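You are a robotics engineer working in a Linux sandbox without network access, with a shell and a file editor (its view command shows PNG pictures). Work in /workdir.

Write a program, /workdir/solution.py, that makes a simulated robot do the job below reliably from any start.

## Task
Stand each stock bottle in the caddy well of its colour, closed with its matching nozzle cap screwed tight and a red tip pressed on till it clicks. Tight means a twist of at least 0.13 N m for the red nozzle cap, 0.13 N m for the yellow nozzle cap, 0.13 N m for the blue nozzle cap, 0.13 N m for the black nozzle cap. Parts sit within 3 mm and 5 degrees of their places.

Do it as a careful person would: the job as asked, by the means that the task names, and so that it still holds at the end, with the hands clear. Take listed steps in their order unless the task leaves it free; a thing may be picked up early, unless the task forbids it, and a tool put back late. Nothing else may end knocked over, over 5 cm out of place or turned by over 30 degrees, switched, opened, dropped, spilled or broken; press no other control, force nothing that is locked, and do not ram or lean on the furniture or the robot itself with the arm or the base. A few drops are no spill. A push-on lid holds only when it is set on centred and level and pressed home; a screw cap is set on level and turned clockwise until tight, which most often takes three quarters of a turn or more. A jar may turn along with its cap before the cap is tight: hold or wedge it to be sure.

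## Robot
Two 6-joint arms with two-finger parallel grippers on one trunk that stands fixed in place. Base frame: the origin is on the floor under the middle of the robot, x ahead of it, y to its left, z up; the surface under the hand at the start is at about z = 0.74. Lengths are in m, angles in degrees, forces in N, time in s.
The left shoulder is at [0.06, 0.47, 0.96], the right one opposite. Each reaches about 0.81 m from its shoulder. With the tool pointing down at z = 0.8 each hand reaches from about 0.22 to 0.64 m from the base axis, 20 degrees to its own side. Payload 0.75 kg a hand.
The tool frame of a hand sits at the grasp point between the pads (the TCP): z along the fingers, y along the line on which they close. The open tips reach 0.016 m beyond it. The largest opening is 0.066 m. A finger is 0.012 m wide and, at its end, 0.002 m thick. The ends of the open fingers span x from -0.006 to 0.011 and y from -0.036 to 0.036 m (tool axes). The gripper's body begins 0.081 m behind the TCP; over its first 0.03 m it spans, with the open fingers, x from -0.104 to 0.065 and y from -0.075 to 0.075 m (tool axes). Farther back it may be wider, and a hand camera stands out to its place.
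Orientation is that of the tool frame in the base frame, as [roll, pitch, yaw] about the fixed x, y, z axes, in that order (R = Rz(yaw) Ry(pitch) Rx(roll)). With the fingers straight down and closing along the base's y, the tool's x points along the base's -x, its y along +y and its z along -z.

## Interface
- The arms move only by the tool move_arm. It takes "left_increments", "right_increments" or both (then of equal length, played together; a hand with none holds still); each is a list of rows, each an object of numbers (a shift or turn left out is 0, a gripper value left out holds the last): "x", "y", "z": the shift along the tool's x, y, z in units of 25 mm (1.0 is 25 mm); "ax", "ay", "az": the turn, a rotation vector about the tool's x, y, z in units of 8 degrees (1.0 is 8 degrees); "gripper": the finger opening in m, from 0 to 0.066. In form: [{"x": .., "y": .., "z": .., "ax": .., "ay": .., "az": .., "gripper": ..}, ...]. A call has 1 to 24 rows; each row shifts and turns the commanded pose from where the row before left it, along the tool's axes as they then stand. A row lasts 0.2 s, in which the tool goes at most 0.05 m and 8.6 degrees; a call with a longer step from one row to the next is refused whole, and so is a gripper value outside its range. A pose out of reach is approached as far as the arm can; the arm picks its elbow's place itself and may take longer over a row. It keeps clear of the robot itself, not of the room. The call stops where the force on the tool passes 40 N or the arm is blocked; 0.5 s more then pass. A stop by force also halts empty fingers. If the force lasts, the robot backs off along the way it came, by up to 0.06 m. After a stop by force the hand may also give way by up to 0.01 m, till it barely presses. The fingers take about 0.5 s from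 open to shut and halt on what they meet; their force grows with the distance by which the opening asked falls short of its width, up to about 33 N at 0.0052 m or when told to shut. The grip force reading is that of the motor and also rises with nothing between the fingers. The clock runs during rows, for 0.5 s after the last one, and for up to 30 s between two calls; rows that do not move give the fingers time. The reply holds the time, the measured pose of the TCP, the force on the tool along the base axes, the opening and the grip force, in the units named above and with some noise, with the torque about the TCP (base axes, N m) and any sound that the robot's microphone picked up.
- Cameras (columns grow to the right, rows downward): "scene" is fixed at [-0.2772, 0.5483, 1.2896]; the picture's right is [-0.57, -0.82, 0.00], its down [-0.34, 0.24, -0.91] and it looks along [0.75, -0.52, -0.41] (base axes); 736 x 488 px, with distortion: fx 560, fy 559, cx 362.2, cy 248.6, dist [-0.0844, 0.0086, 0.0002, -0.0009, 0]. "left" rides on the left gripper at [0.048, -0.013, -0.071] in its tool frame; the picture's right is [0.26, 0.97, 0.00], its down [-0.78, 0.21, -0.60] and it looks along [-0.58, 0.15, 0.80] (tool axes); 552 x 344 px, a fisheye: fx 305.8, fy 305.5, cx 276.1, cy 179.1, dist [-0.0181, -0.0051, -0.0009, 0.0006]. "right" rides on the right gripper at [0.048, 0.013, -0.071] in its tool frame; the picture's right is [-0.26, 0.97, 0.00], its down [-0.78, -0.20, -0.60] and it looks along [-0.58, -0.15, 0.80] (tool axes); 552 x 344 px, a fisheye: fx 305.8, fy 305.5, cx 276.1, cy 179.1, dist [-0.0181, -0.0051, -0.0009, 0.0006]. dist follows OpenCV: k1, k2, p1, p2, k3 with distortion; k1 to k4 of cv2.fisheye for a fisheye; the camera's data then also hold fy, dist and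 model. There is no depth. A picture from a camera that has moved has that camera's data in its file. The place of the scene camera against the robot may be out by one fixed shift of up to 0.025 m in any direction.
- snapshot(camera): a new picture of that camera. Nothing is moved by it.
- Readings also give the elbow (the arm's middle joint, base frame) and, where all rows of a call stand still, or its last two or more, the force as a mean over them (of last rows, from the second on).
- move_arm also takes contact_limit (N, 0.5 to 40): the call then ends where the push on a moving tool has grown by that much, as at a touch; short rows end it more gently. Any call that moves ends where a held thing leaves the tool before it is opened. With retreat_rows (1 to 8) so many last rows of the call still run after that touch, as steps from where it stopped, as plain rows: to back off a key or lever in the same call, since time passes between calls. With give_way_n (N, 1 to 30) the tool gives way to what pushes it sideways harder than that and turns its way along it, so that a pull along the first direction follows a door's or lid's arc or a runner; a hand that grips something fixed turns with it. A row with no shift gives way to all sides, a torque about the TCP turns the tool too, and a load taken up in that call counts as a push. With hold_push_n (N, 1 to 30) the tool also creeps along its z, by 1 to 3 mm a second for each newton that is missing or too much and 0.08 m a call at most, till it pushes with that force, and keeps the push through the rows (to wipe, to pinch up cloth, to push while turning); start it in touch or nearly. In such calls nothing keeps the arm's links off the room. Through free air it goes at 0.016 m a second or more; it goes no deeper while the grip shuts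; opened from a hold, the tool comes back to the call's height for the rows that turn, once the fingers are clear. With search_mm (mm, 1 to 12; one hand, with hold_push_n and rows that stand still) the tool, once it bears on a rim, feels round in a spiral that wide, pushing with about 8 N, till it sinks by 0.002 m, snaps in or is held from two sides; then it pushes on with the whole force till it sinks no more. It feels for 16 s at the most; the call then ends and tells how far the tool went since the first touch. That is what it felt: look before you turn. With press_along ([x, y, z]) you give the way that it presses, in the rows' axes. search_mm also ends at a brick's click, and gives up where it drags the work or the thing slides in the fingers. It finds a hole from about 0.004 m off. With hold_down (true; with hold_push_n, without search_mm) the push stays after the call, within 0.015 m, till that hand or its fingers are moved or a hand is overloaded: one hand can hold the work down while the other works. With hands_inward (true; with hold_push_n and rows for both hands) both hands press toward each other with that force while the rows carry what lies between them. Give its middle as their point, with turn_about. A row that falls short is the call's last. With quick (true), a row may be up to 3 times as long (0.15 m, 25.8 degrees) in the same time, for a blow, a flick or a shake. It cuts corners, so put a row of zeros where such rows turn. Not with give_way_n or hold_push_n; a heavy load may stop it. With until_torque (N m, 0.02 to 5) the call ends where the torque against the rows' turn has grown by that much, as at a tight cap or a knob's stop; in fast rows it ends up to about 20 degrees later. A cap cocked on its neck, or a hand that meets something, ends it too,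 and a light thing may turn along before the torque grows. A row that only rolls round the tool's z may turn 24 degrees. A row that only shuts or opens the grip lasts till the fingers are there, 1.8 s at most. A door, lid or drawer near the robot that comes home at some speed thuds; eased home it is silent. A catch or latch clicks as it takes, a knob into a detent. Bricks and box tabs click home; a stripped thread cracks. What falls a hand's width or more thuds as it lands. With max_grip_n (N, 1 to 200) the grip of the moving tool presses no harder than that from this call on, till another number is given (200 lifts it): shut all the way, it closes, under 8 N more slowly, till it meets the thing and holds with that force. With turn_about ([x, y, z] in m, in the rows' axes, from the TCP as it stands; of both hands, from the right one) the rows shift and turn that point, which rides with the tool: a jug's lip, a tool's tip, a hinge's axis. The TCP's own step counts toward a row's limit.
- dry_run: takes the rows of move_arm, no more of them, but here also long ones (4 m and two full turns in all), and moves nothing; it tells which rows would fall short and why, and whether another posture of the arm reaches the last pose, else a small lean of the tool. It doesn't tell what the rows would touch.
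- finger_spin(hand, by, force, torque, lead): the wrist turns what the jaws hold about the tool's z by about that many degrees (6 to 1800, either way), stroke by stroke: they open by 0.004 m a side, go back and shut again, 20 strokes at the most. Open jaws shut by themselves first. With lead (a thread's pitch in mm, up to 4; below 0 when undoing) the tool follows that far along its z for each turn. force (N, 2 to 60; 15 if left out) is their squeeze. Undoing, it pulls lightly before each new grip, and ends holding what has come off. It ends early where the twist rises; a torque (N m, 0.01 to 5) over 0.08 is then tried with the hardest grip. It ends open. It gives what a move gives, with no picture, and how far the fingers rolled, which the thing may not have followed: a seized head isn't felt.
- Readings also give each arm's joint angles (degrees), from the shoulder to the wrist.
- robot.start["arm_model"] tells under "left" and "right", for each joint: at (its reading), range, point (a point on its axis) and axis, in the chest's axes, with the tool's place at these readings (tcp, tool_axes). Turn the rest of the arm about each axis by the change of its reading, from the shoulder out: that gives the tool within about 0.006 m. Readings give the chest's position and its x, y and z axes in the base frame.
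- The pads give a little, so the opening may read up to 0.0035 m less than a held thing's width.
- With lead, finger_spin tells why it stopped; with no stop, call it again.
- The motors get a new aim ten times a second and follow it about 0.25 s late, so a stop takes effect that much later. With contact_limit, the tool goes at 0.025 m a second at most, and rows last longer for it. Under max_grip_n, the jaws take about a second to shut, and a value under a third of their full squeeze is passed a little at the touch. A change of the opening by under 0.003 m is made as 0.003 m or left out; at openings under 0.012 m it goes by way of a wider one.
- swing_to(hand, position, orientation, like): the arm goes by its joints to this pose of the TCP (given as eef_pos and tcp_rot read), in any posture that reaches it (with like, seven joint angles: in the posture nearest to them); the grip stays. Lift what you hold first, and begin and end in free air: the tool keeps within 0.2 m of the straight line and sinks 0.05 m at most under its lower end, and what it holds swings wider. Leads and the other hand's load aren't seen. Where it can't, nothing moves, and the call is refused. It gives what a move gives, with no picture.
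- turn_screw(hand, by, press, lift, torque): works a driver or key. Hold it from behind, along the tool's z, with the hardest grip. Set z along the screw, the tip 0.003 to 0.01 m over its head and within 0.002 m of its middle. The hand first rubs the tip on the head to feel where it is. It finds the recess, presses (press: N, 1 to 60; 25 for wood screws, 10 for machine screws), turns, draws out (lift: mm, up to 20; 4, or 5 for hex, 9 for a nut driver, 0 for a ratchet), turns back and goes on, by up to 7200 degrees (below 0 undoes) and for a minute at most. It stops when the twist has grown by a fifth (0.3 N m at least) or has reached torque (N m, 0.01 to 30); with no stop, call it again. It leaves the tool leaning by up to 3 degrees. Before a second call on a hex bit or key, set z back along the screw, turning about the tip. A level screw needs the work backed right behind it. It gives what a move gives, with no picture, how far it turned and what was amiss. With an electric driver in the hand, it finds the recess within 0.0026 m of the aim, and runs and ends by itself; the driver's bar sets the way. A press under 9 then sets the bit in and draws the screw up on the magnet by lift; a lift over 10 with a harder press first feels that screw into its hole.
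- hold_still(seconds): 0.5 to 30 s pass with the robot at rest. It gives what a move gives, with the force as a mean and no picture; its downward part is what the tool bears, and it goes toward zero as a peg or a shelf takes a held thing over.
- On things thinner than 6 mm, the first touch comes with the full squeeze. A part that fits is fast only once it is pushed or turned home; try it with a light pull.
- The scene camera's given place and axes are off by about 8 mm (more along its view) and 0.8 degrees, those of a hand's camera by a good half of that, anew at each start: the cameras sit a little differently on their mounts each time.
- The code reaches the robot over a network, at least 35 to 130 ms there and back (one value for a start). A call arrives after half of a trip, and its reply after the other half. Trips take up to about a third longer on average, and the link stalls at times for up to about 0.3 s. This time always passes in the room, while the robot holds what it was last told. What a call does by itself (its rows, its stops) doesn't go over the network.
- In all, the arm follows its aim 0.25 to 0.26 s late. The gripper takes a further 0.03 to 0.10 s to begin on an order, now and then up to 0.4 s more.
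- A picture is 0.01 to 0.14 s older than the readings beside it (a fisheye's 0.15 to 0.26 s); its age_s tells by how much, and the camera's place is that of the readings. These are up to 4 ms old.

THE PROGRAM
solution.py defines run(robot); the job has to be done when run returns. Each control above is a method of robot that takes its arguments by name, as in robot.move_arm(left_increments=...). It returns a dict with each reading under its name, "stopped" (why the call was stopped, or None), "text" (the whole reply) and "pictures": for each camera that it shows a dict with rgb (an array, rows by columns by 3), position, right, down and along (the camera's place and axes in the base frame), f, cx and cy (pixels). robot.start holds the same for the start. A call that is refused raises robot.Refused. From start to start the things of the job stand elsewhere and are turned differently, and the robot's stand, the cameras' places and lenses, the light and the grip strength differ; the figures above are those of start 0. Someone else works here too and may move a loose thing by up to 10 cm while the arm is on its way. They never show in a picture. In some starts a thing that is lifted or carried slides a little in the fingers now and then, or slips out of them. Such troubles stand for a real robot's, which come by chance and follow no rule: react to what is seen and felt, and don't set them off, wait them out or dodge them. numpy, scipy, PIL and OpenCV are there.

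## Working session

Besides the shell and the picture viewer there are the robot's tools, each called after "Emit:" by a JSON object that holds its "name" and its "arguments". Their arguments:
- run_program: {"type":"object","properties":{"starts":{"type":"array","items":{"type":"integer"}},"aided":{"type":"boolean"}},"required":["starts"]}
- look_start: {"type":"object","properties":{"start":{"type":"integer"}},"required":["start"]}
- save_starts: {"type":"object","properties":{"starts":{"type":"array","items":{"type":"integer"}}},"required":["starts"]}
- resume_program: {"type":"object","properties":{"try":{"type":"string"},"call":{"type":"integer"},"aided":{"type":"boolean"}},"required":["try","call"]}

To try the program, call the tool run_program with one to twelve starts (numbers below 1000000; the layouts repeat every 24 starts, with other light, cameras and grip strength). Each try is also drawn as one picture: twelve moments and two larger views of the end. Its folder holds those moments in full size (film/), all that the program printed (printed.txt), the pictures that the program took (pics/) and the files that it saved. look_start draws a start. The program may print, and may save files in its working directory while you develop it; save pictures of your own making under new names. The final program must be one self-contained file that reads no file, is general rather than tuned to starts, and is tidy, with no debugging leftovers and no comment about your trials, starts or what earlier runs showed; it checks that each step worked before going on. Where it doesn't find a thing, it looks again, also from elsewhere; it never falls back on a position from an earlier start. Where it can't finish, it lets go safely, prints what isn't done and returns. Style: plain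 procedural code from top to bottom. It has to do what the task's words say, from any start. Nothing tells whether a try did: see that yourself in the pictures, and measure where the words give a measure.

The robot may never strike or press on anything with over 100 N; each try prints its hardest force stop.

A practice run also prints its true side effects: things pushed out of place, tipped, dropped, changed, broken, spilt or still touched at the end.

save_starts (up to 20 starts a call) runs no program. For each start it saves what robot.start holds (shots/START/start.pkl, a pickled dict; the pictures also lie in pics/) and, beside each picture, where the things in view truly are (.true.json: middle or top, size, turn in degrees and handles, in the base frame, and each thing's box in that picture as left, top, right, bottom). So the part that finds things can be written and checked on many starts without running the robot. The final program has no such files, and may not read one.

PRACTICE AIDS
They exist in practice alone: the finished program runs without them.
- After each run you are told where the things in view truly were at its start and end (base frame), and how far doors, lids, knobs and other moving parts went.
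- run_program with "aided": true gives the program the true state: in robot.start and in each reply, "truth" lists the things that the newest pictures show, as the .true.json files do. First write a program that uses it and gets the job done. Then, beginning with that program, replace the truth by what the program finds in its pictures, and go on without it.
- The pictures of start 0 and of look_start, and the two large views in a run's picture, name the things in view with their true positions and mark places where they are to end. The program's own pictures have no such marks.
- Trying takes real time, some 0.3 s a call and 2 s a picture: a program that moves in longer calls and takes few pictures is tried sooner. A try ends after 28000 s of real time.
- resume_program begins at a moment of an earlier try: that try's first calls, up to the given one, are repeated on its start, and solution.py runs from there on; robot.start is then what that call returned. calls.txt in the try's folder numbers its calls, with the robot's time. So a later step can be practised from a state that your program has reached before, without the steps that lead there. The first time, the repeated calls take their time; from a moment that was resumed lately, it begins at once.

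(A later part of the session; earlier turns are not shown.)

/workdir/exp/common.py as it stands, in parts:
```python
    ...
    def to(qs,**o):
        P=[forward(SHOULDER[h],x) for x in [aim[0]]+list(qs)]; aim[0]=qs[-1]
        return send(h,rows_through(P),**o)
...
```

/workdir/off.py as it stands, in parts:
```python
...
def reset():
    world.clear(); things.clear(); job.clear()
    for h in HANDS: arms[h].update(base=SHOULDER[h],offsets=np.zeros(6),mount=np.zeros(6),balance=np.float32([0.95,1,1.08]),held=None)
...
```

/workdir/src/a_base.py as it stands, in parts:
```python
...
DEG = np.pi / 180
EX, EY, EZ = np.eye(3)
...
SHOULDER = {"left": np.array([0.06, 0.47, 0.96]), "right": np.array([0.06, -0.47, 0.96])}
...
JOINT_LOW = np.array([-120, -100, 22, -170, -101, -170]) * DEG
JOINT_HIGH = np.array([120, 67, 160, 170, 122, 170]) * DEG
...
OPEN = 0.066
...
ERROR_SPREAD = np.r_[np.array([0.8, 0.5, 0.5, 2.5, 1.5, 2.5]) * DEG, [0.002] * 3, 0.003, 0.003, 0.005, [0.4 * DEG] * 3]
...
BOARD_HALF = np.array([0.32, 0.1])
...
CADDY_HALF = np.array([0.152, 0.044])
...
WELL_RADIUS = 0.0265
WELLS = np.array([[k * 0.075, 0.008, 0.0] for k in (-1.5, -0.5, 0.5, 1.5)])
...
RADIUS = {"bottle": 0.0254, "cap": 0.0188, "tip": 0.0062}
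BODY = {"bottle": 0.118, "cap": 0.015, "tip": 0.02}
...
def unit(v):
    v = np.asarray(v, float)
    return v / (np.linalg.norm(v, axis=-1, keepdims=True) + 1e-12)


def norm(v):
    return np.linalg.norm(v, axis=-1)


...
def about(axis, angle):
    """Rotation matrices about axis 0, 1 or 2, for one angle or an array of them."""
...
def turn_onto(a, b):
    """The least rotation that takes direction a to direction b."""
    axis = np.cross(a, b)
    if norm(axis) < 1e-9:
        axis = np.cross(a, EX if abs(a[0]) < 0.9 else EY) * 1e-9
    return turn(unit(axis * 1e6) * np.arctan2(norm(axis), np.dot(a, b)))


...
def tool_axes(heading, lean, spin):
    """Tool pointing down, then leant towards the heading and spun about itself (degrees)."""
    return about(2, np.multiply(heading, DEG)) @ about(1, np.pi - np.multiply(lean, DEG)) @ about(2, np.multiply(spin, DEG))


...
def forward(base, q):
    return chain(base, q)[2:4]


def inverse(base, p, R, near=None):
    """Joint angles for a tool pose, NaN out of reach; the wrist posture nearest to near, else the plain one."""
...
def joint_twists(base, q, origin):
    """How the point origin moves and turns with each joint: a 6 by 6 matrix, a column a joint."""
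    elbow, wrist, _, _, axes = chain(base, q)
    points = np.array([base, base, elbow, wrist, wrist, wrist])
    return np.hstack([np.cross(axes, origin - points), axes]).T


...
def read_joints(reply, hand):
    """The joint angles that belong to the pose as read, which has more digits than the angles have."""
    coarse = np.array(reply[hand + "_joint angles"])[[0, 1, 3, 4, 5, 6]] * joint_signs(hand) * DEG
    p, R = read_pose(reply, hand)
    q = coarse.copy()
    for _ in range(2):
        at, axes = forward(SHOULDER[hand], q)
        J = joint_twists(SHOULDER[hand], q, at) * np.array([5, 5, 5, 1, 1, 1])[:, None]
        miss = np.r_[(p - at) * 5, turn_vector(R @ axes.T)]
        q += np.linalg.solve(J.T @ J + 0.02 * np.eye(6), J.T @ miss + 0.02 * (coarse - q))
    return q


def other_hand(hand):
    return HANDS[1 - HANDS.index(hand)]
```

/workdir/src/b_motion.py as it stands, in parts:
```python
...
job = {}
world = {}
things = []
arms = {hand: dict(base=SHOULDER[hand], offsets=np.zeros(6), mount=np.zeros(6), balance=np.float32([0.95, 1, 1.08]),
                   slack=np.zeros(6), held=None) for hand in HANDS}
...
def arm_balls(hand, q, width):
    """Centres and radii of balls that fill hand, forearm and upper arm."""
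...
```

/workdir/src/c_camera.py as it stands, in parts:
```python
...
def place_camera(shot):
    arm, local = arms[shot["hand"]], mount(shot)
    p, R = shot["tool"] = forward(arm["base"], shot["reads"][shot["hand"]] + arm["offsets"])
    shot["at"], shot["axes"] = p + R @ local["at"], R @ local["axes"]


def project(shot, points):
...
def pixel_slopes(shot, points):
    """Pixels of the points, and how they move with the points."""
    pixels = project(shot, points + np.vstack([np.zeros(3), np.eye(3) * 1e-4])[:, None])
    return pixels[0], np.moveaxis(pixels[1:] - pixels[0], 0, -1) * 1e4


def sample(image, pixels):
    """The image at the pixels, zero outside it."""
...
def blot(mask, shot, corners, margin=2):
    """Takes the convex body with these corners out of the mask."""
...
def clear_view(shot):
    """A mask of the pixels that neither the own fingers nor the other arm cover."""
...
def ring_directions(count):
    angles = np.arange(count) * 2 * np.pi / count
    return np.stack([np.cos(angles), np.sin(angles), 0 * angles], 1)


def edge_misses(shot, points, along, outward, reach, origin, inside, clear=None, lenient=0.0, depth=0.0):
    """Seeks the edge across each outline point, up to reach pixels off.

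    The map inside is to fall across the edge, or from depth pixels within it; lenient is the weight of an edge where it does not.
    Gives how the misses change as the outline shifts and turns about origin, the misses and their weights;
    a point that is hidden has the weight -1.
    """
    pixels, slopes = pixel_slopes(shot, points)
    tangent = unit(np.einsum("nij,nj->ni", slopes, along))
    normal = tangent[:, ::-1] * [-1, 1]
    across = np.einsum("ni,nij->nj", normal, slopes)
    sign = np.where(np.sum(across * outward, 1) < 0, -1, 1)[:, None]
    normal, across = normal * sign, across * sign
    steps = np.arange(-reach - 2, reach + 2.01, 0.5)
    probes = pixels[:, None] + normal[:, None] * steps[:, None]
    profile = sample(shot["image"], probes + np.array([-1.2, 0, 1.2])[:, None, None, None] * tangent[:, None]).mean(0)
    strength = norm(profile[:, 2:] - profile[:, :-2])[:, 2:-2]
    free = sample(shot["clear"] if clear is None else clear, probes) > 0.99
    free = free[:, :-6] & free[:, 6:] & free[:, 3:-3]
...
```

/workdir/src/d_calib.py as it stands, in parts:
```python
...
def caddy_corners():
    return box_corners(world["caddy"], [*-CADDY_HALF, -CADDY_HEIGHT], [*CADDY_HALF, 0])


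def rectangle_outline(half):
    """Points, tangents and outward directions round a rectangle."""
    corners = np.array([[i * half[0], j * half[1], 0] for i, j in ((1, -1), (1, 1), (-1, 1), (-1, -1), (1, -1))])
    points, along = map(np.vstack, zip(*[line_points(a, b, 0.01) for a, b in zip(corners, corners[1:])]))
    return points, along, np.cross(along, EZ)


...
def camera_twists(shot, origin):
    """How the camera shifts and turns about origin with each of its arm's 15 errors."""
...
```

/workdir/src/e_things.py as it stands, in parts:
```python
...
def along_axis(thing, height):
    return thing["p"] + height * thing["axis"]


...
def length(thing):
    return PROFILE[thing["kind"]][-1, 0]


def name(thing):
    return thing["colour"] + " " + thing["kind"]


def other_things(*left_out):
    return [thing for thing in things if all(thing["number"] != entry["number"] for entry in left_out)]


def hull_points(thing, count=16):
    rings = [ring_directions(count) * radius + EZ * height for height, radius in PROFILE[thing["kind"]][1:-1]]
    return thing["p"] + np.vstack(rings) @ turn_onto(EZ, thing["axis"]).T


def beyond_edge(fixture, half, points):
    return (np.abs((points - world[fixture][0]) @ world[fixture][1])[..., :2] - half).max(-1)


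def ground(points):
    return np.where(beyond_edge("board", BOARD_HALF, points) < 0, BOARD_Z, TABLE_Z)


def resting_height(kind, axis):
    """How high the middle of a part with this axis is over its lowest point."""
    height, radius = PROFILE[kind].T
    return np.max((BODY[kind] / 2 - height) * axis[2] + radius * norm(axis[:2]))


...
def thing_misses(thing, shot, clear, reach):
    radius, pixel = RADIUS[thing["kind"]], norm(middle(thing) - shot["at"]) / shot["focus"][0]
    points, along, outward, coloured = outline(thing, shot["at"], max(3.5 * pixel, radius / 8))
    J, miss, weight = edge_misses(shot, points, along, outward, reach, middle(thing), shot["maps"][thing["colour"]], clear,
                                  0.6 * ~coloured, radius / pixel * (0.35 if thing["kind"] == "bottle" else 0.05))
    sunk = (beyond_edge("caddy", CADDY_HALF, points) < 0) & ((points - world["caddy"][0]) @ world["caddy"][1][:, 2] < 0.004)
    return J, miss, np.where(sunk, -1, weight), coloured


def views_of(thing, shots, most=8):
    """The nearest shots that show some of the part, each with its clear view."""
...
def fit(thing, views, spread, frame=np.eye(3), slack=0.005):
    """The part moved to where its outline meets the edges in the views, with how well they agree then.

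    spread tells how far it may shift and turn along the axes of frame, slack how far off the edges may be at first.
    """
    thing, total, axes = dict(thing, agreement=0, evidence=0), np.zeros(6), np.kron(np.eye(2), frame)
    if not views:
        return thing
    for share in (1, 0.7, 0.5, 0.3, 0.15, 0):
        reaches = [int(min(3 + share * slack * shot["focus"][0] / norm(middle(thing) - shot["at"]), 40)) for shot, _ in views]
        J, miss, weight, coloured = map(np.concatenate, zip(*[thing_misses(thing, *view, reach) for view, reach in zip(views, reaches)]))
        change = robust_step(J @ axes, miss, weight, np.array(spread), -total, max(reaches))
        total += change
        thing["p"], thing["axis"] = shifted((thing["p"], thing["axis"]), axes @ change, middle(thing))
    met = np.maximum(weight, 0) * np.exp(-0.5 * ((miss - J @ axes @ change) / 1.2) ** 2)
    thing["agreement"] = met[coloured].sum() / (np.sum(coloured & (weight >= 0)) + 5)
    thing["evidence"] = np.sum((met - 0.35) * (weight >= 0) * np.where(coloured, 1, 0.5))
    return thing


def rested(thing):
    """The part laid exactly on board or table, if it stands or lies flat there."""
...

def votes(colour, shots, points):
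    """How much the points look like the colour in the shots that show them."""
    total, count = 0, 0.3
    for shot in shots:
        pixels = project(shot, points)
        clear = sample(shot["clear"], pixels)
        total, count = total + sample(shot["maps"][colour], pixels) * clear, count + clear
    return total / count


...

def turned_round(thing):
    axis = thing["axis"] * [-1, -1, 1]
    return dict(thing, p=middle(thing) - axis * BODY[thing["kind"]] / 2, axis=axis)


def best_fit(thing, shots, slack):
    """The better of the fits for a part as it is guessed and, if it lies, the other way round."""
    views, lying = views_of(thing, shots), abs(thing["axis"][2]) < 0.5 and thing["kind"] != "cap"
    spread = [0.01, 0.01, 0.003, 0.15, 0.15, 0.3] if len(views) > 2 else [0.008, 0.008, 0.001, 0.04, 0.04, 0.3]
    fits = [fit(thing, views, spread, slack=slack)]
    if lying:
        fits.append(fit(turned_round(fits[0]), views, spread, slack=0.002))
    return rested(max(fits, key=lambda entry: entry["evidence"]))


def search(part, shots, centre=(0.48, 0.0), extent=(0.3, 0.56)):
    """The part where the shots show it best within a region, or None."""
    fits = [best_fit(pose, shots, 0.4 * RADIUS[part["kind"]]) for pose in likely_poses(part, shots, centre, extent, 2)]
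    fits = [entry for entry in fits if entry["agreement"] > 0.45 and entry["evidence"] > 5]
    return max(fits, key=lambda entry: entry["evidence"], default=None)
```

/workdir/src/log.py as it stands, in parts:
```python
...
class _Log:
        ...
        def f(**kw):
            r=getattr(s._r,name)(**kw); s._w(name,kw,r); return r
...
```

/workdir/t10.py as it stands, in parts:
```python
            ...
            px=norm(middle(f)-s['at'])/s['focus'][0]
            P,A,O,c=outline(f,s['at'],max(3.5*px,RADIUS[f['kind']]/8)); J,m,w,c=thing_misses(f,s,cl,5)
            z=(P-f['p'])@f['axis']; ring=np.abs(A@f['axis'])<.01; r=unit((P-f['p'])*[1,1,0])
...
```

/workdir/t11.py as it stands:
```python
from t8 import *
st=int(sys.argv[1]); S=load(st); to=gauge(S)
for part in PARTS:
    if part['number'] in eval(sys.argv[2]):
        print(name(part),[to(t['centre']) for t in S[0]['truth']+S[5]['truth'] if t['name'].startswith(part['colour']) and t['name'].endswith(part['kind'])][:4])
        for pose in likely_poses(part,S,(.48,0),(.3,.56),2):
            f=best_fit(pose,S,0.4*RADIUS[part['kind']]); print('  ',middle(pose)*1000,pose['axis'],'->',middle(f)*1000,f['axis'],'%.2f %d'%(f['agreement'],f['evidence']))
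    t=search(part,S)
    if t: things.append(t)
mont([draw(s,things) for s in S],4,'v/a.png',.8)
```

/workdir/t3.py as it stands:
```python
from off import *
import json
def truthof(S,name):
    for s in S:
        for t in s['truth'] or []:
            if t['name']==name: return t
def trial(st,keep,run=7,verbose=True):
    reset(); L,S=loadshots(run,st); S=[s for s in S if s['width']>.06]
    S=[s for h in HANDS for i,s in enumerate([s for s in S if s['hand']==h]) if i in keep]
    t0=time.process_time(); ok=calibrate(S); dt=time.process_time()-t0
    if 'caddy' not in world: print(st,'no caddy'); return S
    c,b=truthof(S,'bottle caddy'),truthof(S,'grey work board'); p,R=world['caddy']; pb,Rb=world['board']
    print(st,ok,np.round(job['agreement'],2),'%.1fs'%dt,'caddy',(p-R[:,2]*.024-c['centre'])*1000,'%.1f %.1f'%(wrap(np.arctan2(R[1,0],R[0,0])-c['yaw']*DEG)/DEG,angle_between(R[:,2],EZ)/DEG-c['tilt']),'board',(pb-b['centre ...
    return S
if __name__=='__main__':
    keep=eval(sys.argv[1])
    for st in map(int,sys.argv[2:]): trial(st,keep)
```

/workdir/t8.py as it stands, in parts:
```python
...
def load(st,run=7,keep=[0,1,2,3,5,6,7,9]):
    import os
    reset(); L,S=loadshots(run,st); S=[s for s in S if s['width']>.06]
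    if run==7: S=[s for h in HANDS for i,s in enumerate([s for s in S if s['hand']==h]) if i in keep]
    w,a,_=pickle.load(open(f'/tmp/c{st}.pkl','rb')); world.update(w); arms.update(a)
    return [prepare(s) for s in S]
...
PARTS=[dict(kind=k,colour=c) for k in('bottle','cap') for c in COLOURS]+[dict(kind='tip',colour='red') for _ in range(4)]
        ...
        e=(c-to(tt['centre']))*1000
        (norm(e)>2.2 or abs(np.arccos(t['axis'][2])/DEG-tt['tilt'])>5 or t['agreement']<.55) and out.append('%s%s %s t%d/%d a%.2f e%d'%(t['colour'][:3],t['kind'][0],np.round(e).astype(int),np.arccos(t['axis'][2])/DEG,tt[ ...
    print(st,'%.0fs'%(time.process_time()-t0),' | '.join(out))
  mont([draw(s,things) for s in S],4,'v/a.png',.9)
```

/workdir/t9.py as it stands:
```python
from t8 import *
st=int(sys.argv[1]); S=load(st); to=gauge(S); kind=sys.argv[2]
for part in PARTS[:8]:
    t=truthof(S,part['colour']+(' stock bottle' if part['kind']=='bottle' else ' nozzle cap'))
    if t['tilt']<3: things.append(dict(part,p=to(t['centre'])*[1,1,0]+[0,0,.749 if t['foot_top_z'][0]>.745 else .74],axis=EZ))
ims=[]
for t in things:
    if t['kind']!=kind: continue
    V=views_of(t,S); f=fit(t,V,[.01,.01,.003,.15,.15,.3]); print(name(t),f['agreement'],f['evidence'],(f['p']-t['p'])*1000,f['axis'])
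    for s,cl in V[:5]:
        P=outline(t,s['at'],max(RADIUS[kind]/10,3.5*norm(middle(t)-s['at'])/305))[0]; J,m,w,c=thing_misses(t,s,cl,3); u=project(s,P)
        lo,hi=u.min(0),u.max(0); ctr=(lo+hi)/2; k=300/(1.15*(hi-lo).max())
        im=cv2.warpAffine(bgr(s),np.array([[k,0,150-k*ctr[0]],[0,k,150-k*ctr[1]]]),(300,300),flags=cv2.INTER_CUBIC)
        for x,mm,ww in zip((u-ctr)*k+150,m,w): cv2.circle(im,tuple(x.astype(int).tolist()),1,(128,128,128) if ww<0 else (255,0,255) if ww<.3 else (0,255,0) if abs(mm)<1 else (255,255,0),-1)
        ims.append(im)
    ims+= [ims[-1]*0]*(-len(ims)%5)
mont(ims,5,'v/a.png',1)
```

View /workdir/v/a.png

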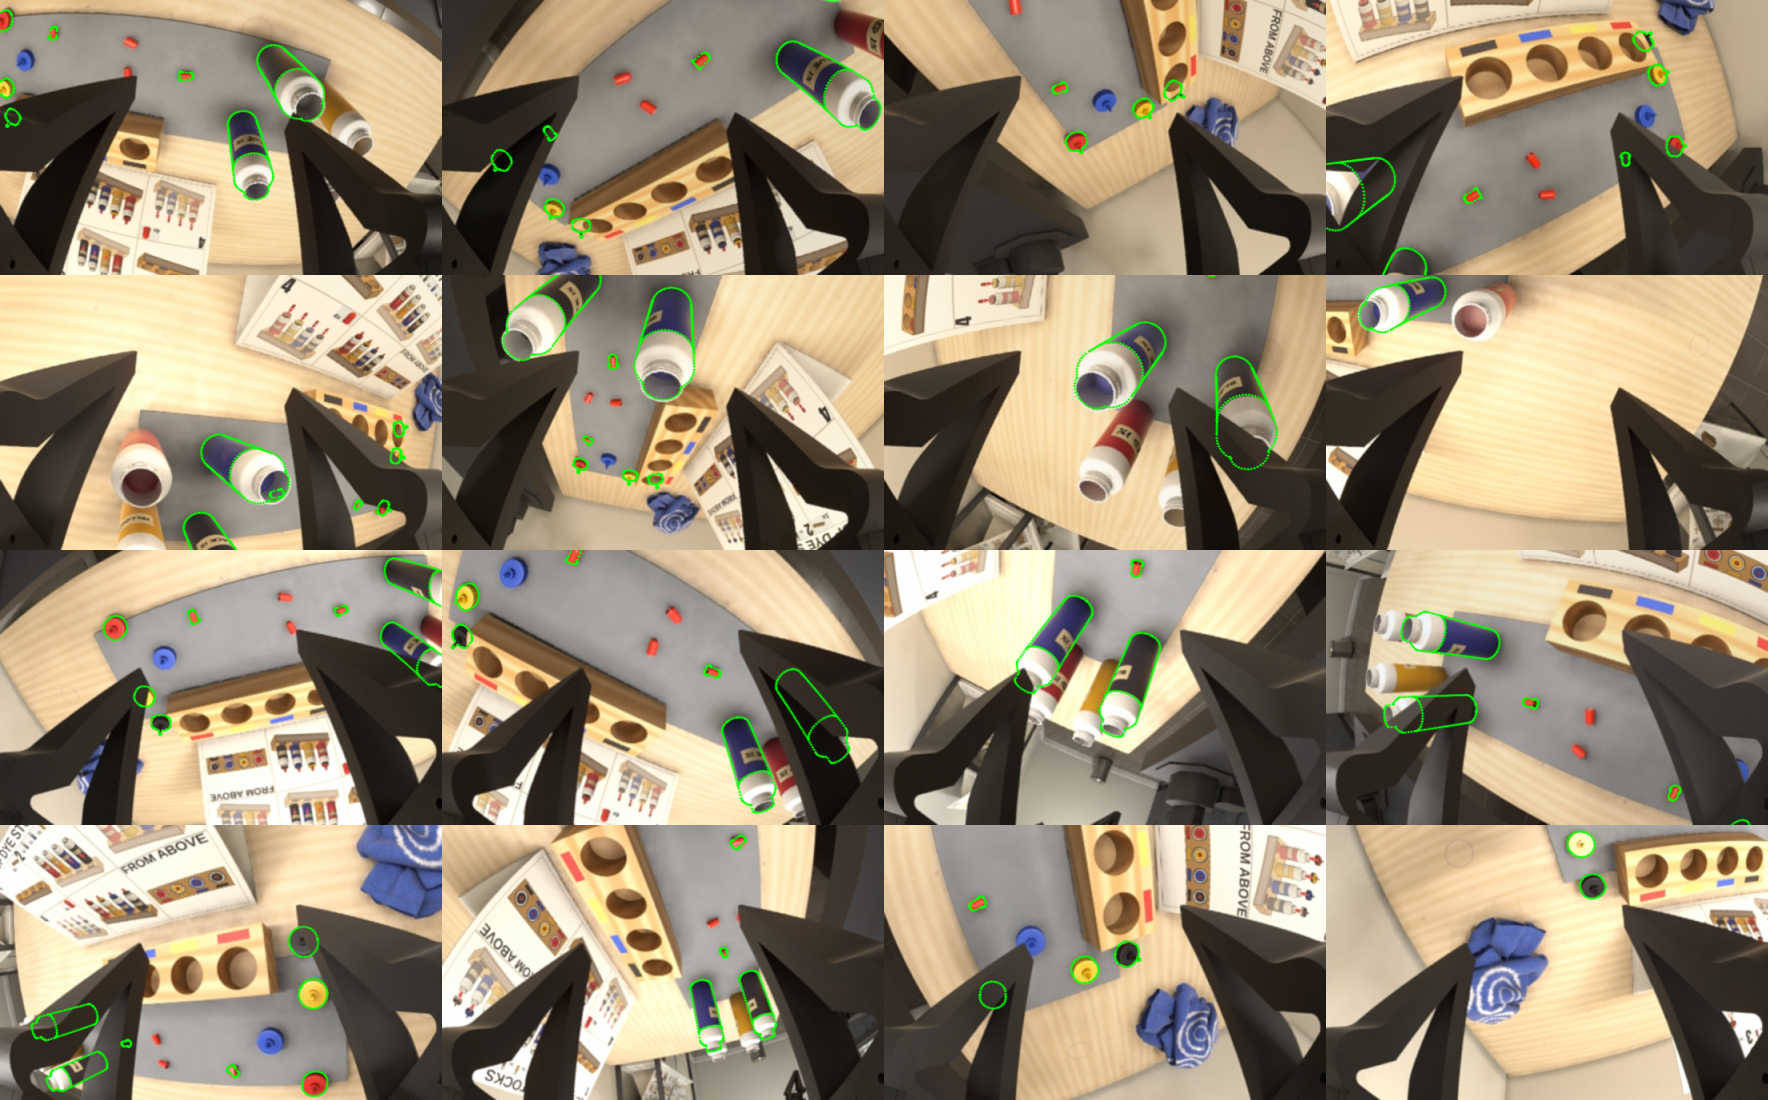

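```bash
cd /workdir && python3 - <<'E'
s=open('src/e_things.py').read()
a=s.index('def votes('); b=s.index('def turned_round')
s=s[:a]+'''def votes(maps, points):
    """How much the points look like the colour, over the shots that show them."""
    seen = sum(sample(image, project(shot, points)) for shot, image in maps)
    return seen[..., 0] / (seen[..., 1] + 0.3)


def likely_poses(part, shots, centre, extent):
    """A few poses, well apart, in which the part would fill a patch of its colour and no more."""
    kind, radius, half, maps = part["kind"], RADIUS[part["kind"]], BODY[part["kind"]] / 2, []
    for shot in shots:
        clear = shot["clear"].copy()
        for corners in [caddy_corners()] + [hull_points(other) for other in other_things(part)]:
            blot(clear, shot, corners, 1)
        maps.append((shot, np.dstack([shot["maps"][part["colour"]] * clear, clear])))
    grid = np.stack(np.meshgrid(*[np.arange(c - e, c + e, 0.45 * radius) for c, e in zip(centre[:2], extent)], [0.0]), -1)[:, :, 0]
    grid[..., 2] = ground(grid)
    allowed = (beyond_edge("caddy", CADDY_HALF, grid) > 0.5 * radius) & (grid[..., 0] > world["board"][0][0] - 0.21)
    ring = ring_directions(6)
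    inner = np.vstack([0.55 * radius * ring[k::2] + z * half * EZ for k, z in ((0, -0.75), (1, 0), (0, 0.75))])
    outer = np.vstack([1.7 * radius * ring[k::2] + z * half * EZ for k, z in ((0, -0.5), (1, 0.5))]
                      + [0.5 * radius * ring[::2] + z * (half + 0.7 * radius) * EZ for z in (-1, 1)])
    found = []
    for tilt in {"bottle": (0, 50, 90), "cap": (0, 20, 90, 140), "tip": (0, 55, 93, 130)}[kind]:
        axes = np.sin(tilt * DEG) * ring_directions(16 if tilt else 1) + np.cos(tilt * DEG) * EZ
        places = grid + resting_height(kind, axes[0]) * EZ
        near = votes(maps, places)
        places = places.reshape(-1, 3)[np.argsort(((cv2.blur(near, (11, 11)) - near) * allowed).ravel())[:300]]
        turns = np.array([turn_onto(EZ, axis).T for axis in axes])
        fills, spills = (votes(maps, places[:, None, None] + points @ turns).mean(-1) for points in (inner, outer))
        scores = (fills - 0.9 * spills).ravel()
        for _ in range(3):
            best = scores.argmax()
            place, axis = places[best // len(axes)], axes[best % len(axes)]
            found.append((scores[best], dict(part, p=place - half * axis, axis=axis)))
            scores[np.repeat(norm(places - place) < 2 * radius, len(axes))] = -1
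    top = max(score for score, _ in found)
    return [pose for score, pose in found if score > max(0.08, 0.5 * top)]


'''+s[b:]
a=s.index('def best_fit(')
s=s[:a]+'''def best_fit(thing, shots, slack):
    """The better of the fits for a part as it is guessed and, if it lies, the other way round."""
    views, lying = views_of(thing, shots), abs(thing["axis"][2]) < 0.7 and thing["kind"] != "cap"
    flat = abs(thing["axis"][2]) < 0.06 or thing["axis"][2] > 0.999
    spread = [0.01, 0.01, 0.0005, 0.01, 0.01, 0.3] if flat else [0.01, 0.01, 0.002, 0.1, 0.1, 0.3]
    fits = [fit(thing, views, spread, slack=slack)]
    if lying:
        fits.append(fit(turned_round(fits[0]) if flat else dict(fits[0], p=along_axis(fits[0], BODY[thing["kind"]]), axis=-fits[0]["axis"]),
                        views, spread, slack=0.003))
    best = max(fits, key=lambda entry: entry["evidence"])
    return rested(best) if flat else best


def plausible(thing):
    return thing["agreement"] > (0.42 if thing["kind"] == "bottle" else 0.55)


def search(part, shots, centre=(0.48, 0.0), extent=(0.3, 0.56)):
    """The part where the shots show it best within a region, or None."""
    fits = [best_fit(pose, shots, 0.6 * RADIUS[part["kind"]]) for pose in likely_poses(part, shots, centre, extent)]
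    return max(filter(plausible, fits), key=lambda entry: entry["evidence"], default=None)
'''
open('src/e_things.py','w').write(s)
s=open('t8.py').read()
s=s.replace('''    for part in PARTS:
        t=search(part,S)
        if t is None: out.append('MISSING '+name(part)); continue
        things.append(t); c=''','''    for _ in range(2):
      for part in PARTS:
        if len(other_things(part))==len(things):
            t=search(part,S)
            if t: things.append(t)
    for part in PARTS:
        t=([t for t in things if t['number']==part['number']]+[None])[0]
        if t is None: out.append('MISSING '+name(part)); continue
        t.update(best_fit(t,S,.002)); c=''')
open('t8.py','w').write(s)
E
sed -i 's/,(.3,.56),2)/,(.3,.56))/; s/0.4\*RADIUS/0.6*RADIUS/' t11.py
export OMP_NUM_THREADS=1 OPENBLAS_NUM_THREADS=1; python3 t8.py 48 49 50 51 52 53 > /tmp/o1 & python3 t8.py 54 55 56 57 58 59; wait; cat /tmp/o1
```

```text
54 18s 
55 18s blub [0 0 0] t0/0 a0.54 e149
56 19s blub [0 0 0] t0/0 a0.49 e127
57 19s MISSING yellow bottle
58 17s 
59 19s yelb [0 0 0] t0/0 a0.55 e104 | blac [5 1 0] t10/19 a0.71 e90 !!
48 19s 
49 19s MISSING black bottle | bluc [4 1 2] t14/15 a0.67 e47
50 19s blub [0 0 0] t0/0 a0.48 e118
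51 20s yelb [0 0 0] t0/0 a0.47 e64 | blub [0 0 0] t0/0 a0.52 e137
52 22s MISSING yellow bottle | blub [0 0 0] t0/0 a0.51 e137 | blab [0 0 0] t0/0 a0.53 e176
53 19s redb [ 0 -1  0] t0/0 a0.47 e92 | yelb [0 0 0] t0/0 a0.55 e93 | blub [ 201 -691  -49] t130/0 a0.48 e33 !!
```

```bash
cd /workdir && python3 - <<'E'
s=open('src/e_things.py').read()
s=s.replace('''                                  0.6 * ~coloured, radius / pixel * (0.35 if thing["kind"] == "bottle" else 0.05))
''','''                                  np.where(coloured, 0.25, 0.6), radius / pixel * (0.35 if thing["kind"] == "bottle" else 0.05))
    within, without = (sample(shot["maps"][thing["colour"]], project(shot, points + share * radius * unit(outward))) for share in (-0.35, 0.3))
''').replace("return J, miss, np.where(sunk, -1, weight), coloured","return J, miss, np.where(sunk, -1, weight), coloured, within - without")
s=s.replace("J, miss, weight, coloured = map(","J, miss, weight, coloured, contrast = map(")
a=s.index('    met = np.maximum'); b=s.index('    return thing\n\n\ndef rested')
s=s[:a]+'''    met = np.clip(weight / 0.5, 0, 1) * np.exp(-0.5 * ((miss - J @ axes @ change) / 1.3) ** 2)
    shown = weight >= 0
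    thing["agreement"] = met[shown & coloured].sum() / (np.sum(shown & coloured) + 5)
    thing["contrast"] = contrast[shown & coloured].sum() / (np.sum(shown & coloured) + 5)
    thing["evidence"] = np.sum((met - 0.4 + (contrast - 0.2) * coloured)[shown])
'''+s[b:]
s=s.replace("dict(thing, agreement=0, evidence=0)","dict(thing, agreement=0, contrast=0, evidence=0)")
s=s.replace('''    return thing["agreement"] > (0.42 if thing["kind"] == "bottle" else 0.55)''','''    return thing["agreement"] > 0.5 and thing["contrast"] > 0.2''')
s=s.replace('''    return max(filter(plausible''','''    job.setdefault("fits", []).extend(fits)
    return max(filter(plausible''')
open('src/e_things.py','w').write(s)
s=open('t8.py').read()
s=s.replace("or t['agreement']<.55)","or t['agreement']<.6)").replace("a%.2f e%d'","a%.2f c%.2f e%d'").replace("t['agreement'],t['evidence'])+","t['agreement'],t['contrast'],t['evidence'])+")
s=s.replace("    print(st,'%.0fs'","""    for f in job['fits']:
        c=along_axis(f,length(f)/2); d=min(norm(to(x['centre'])-c) for x in T if x['name'].endswith(f['kind']) and x['name'].startswith(f['colour']))
        open('/tmp/fits.txt','a').write('%d %s %s %.4f %.2f %.2f %d\\n'%(st,f['kind'],f['colour'],d,f['agreement'],f['contrast'],f['evidence']))
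    print(st,'%.0fs'""")
open('t8.py','w').write(s)
E
cat > t12.py <<'E'
import numpy as np,cv2
im=np.full((520,1560,3),255,np.uint8)
for l in open('/tmp/fits.txt'):
    st,k,c,d,a,co,e=l.split(); d,a,co=float(d),float(a),float(co); j=['bottle','cap','tip'].index(k)
    col=dict(red=(0,0,255),yellow=(0,190,190),blue=(255,0,0),black=(0,0,0))[c]; u=(int(j*520+10+a*500),int(480-co*450))
    if d<.003: cv2.circle(im,u,4,col,-1)
    elif d>.02: cv2.drawMarker(im,u,col,cv2.MARKER_TILTED_CROSS,7)
    else: cv2.circle(im,u,3,col,1)
for j in range(3):
    for t in np.arange(0,1.01,.2): im[::6,int(j*520+10+t*500)]=0; im[int(480-t*450),::6]=0
cv2.imwrite('v/a.png',im)
E
sed -i 's/J,m,w,c=/J,m,w,c,_=/' t9.py t10.py; rm -f /tmp/fits.txt; export OMP_NUM_THREADS=1 OPENBLAS_NUM_THREADS=1; python3 t8.py 48 49 50 51 52 53 > /tmp/o1 & python3 t8.py 54 55 56 57 58 59; wait; cat /tmp/o1; python3 t12.py
```

```text
54 18s 
55 17s 
56 15s 
57 16s 
58 15s 
59 19s blac [5 1 0] t10/19 a0.73 c0.83 e247 !!
48 19s 
49 17s MISSING black bottle | bluc [4 1 2] t14/15 a0.69 c0.82 e134
50 15s 
51 17s 
52 20s 
53 18s blub [ 169 -704  -20] t51/0 a0.55 c0.32 e71 !!
```

View /workdir/v/a.png

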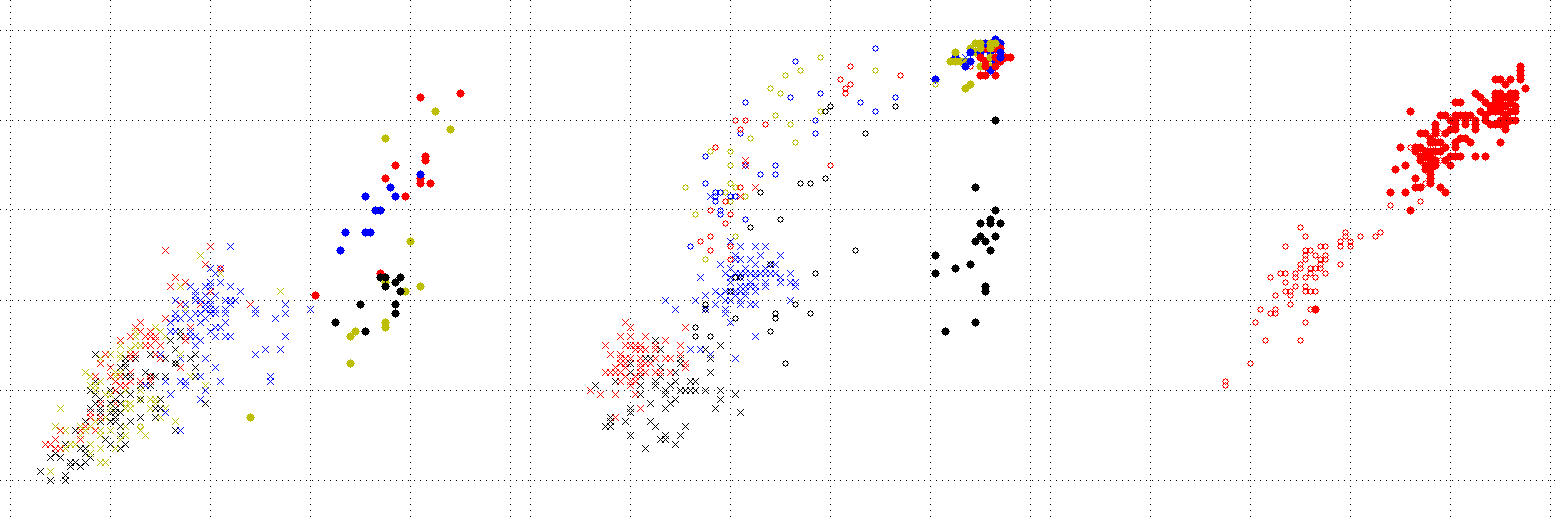

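```bash
cd /workdir && python3 - <<'E'
s=open('src/e_things.py').read()
s=s.replace('''thing["agreement"] > 0.5 and thing["contrast"] > 0.2''','''thing["agreement"] > 0.62 and thing["contrast"] > 0.15''')
open('src/e_things.py','w').write(s)
E
cat > t13.py <<'E'
from t8 import *
S=load(53); h='left'; s0=S[0]; reset(); place_camera(s0)
arms['right']['read']=inverse(SHOULDER['right'],np.array([.25,-.45,1.05]),tool_axes(0,0,0)); s0['reads']['right']=arms['right']['read']; CL=clear_view(s0)
rng=np.random.default_rng(1); B=SHOULDER[h]
def shot(q):
    s=dict(s0,reads={h:q}); place_camera(s); return s
C=[]
while len(C)<1500:
    p=np.round([rng.uniform(.22,.56),rng.uniform(-.02,.46),rng.uniform(.98,1.16)],2); a=(rng.integers(-10,3)*10,rng.integers(-2,7)*10,rng.integers(-17,19)*10)
    q=inverse(B,p,tool_axes(*a))
    if not np.isfinite(q).all() or (q<JOINT_LOW+.17).any() or (q>JOINT_HIGH-.17).any() or abs(q[4])<.35 or abs(q[3])>1.2 or q[2]<.6: continue
    c,r=arm_balls(h,q,OPEN)
    if (c[:-4,2]-r[:-4]).min()<.975 or ((c[:,0]+r>.55)&(c[:,2]-r<1.05)).any() or (c[:,1]-r).min()<-.08: continue
    C.append((p,a,q))
LAY=[(.405,-.065),(.455,-.015),(.505,-.115),(.505,-.015),(.455,.1),(.405,.03)]
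def info(s,lay):
    R=about(2,-np.pi/2); out=[]; o=np.array([lay[0],lay[1],.78])
    ow=np.tile(ring_directions(28),(4,1)); parts=[(np.array([lay[0]+.038,lay[1],.797]),np.repeat(WELLS,28,0)+WELL_RADIUS*ow,np.cross(EZ,ow)),(np.array([lay[0]+.038,lay[1],.797]),)+rectangle_outline(CADDY_HALF)[:2],(np.array([*lay,.749]),)+tuple(x[::3] for x in rectangle_outline(BOARD_HALF)[:2])]
    P=np.vstack([p+x@R.T for p,x,_ in parts]); A=np.vstack([a@R.T for _,_,a in parts])
    u,sl=pixel_slopes(s,P); t=unit(np.einsum('nij,nj->ni',sl,A)); ac=np.einsum('ni,nij->nj',t[:,::-1]*[-1,1],sl); v=sample(CL,u)>.99
    J=np.hstack([ac,np.cross(P-o,ac)])[v]; I=J.T@J*.3
    I=np.linalg.inv(np.linalg.inv(I+np.eye(6))+np.diag([.0003]*3+[.001]*3)**2)
    T=camera_twists(s,o); T=np.hstack([T,-np.eye(6)[:,[0,1,5]]]); return T.T@I@T, v[:112].mean()
WK=[inverse(B,np.array(p),tool_axes(*a)) for p,a in [((.35,0,.76),(-55,0,0)),((.35,0,.76),(-55,35,150)),((.35,-.03,.81),(-70,80,0)),((.5,.25,.87),(-25,10,-90)),((.5,-.02,.9),(-30,50,0)),((.35,0,.93),(-55,55,0)),((.5,-.02,.9),(-30,50,160))]]
def wk(lay):
    out=[]
    for q in WK:
        p=forward(B,q)[0]; T=np.zeros((3,18)); T[:,:6]=joint_twists(B,q,p)[:3]; T[:,6:9]=np.eye(3); T[:,15:17]=-np.eye(3)[:,:2]; T[:,17]=-np.cross(EZ,p-[*lay,.78]); out.append(T)
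    return np.vstack(out)
W=np.array([wk(l) for l in LAY]); P0=np.diag(np.r_[ERROR_SPREAD,.05,.05,.1]**-2.0); P0[9:12,9:12]+=np.diag([.0005,.0005,.001])**2@np.eye(3)*0+np.diag(np.array([.0005,.0005,.001])**-2.0)
G=np.array([[x,y,.77] for x in np.arange(.28,.73,.055) for y in np.arange(-.05,.46,.05) if x<.63 or y>.05])
def ev(q):
    s=shot(q); I,v=zip(*[info(s,l) for l in LAY]); d=G-s['at']; vis=(sample(CL,project(s,G[:,None]+ring_directions(4)*.025)).mean(1))*np.minimum(1,(.36/norm(d))**2)
    return np.array(I),np.array(v),vis,vis[:,None]*unit(d)
E=[ev(c[2]) for c in C]
def cost(es):
    I=P0+sum(e[0] for e in es); cov=np.sqrt(np.mean(np.einsum('lij,ljk,lik->li',W,np.linalg.inv(I),W)))*1000
    n=sum(e[2] for e in es); div=n-norm(sum(e[3] for e in es)); cad=sum(np.minimum(e[1]/.6,1)**2 for e in es)
    return cov+6*np.mean(np.exp(-n/1.5))+1.5*np.mean(np.exp(-div/.4))+2*np.mean(np.exp(-cad/1.5)),cov,n.min(),n.mean(),cad.min()
old=[ev(s['reads'][h]) for s in S[:8]]; print('old',np.round(cost(old),2))
for N in (8,9):
  sel=list(range(N))
  for it in range(4):
    for k in range(N):
        rest=[E[i] for j,i in enumerate(sel) if j!=k]; sel[k]=int(np.argmin([cost(rest+[e])[0] for e in E]))
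  print(N,np.round(cost([E[i] for i in sel]),2))
  q0=inverse(B,np.array([.33,.15,1.05]),tool_axes(0,0,0))
  best=min(itertools.permutations(sel),key=lambda o:sum(np.abs(C[a][2]-C[b][2]).max() for a,b in zip(o,o[1:]))+np.abs(C[o[0]][2]-q0).max()) if N<9 else sorted(sel,key=lambda i:C[i][2][5])
  for i in best: print(tuple(C[i][0].tolist()+[int(x) for x in C[i][1]]),np.round(C[i][2]/DEG),E[i][1].round(1))
E
python3 t13.py
```

```text
old [2.73 0.67 0.52 3.19 4.53]
8 [1.39 0.46 2.14 3.92 6.07]
(0.22, 0.16, 1.01, -10, 20, 10) [-73.  -7. 111.  19.  69. -58.] [0.3 0.6 0.4 0.8 1.  0.6]
(0.49, 0.43, 1.04, -20, 50, -170) [   2.  -11.  120.  -38.   29. -121.] [0.6 0.9 0.8 1.  0.9 0.9]
(0.51, 0.04, 1.01, -20, 40, -120) [ -50.   32.   62.   24.   52. -158.] [0.7 0.8 0.5 0.9 0.9 0.7]
(0.56, 0.34, 1.1, -80, 50, 130) [   2.   24.   63.  -50.   86. -147.] [1. 1. 1. 1. 1. 1.]
(0.28, -0.0, 1.03, -80, 0, -100) [-65.  36.  41.  -0. 102. -85.] [0.7 0.5 0.3 0.5 0.9 0.7]
(0.39, 0.43, 1.02, -100, 50, -130) [ 17.   6. 104. -43.  96.  -7.] [0.6 1.  1.  0.9 0.9 0.9]
(0.46, 0.38, 1.03, -40, -10, 70) [-15.  16.  75.   4.  98.  96.] [0.8 0.9 0.5 0.7 1.  1. ]
(0.32, -0.0, 1.01, 0, 60, -120) [-80.  28.  80.  63.  73. 140.] [1.  1.  0.6 0.9 1.  1. ]
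9 [1.19 0.44 2.21 4.54 6.77]
(0.51, 0.04, 1.01, -20, 40, -120) [ -50.   32.   62.   24.   52. -158.] [0.7 0.8 0.5 0.9 0.9 0.7]
(0.56, 0.34, 1.1, -80, 50, 130) [   2.   24.   63.  -50.   86. -147.] [1. 1. 1. 1. 1. 1.]
(0.49, 0.43, 1.04, -20, 50, -170) [   2.  -11.  120.  -38.   29. -121.] [0.6 0.9 0.8 1.  0.9 0.9]
(0.37, 0.04, 1.0, -60, 10, -120) [ -54.   29.   61.   -1.   80. -114.] [0.4 0.6 0.4 0.5 0.9 0.8]
(0.22, 0.16, 1.01, -10, 20, 10) [-73.  -7. 111.  19.  69. -58.] [0.3 0.6 0.4 0.8 1.  0.6]
(0.22, 0.16, 1.01, -10, 20, 10) [-73.  -7. 111.  19.  69. -58.] [0.3 0.6 0.4 0.8 1.  0.6]
(0.39, 0.43, 1.02, -100, 50, -130) [ 17.   6. 104. -43.  96.  -7.] [0.6 1.  1.  0.9 0.9 0.9]
(0.46, 0.38, 1.03, -40, -10, 70) [-15.  16.  75.   4.  98.  96.] [0.8 0.9 0.5 0.7 1.  1. ]
(0.32, -0.0, 1.01, 0, 60, -120) [-80.  28.  80.  63.  73. 140.] [1.  1.  0.6 0.9 1.  1. ]
```

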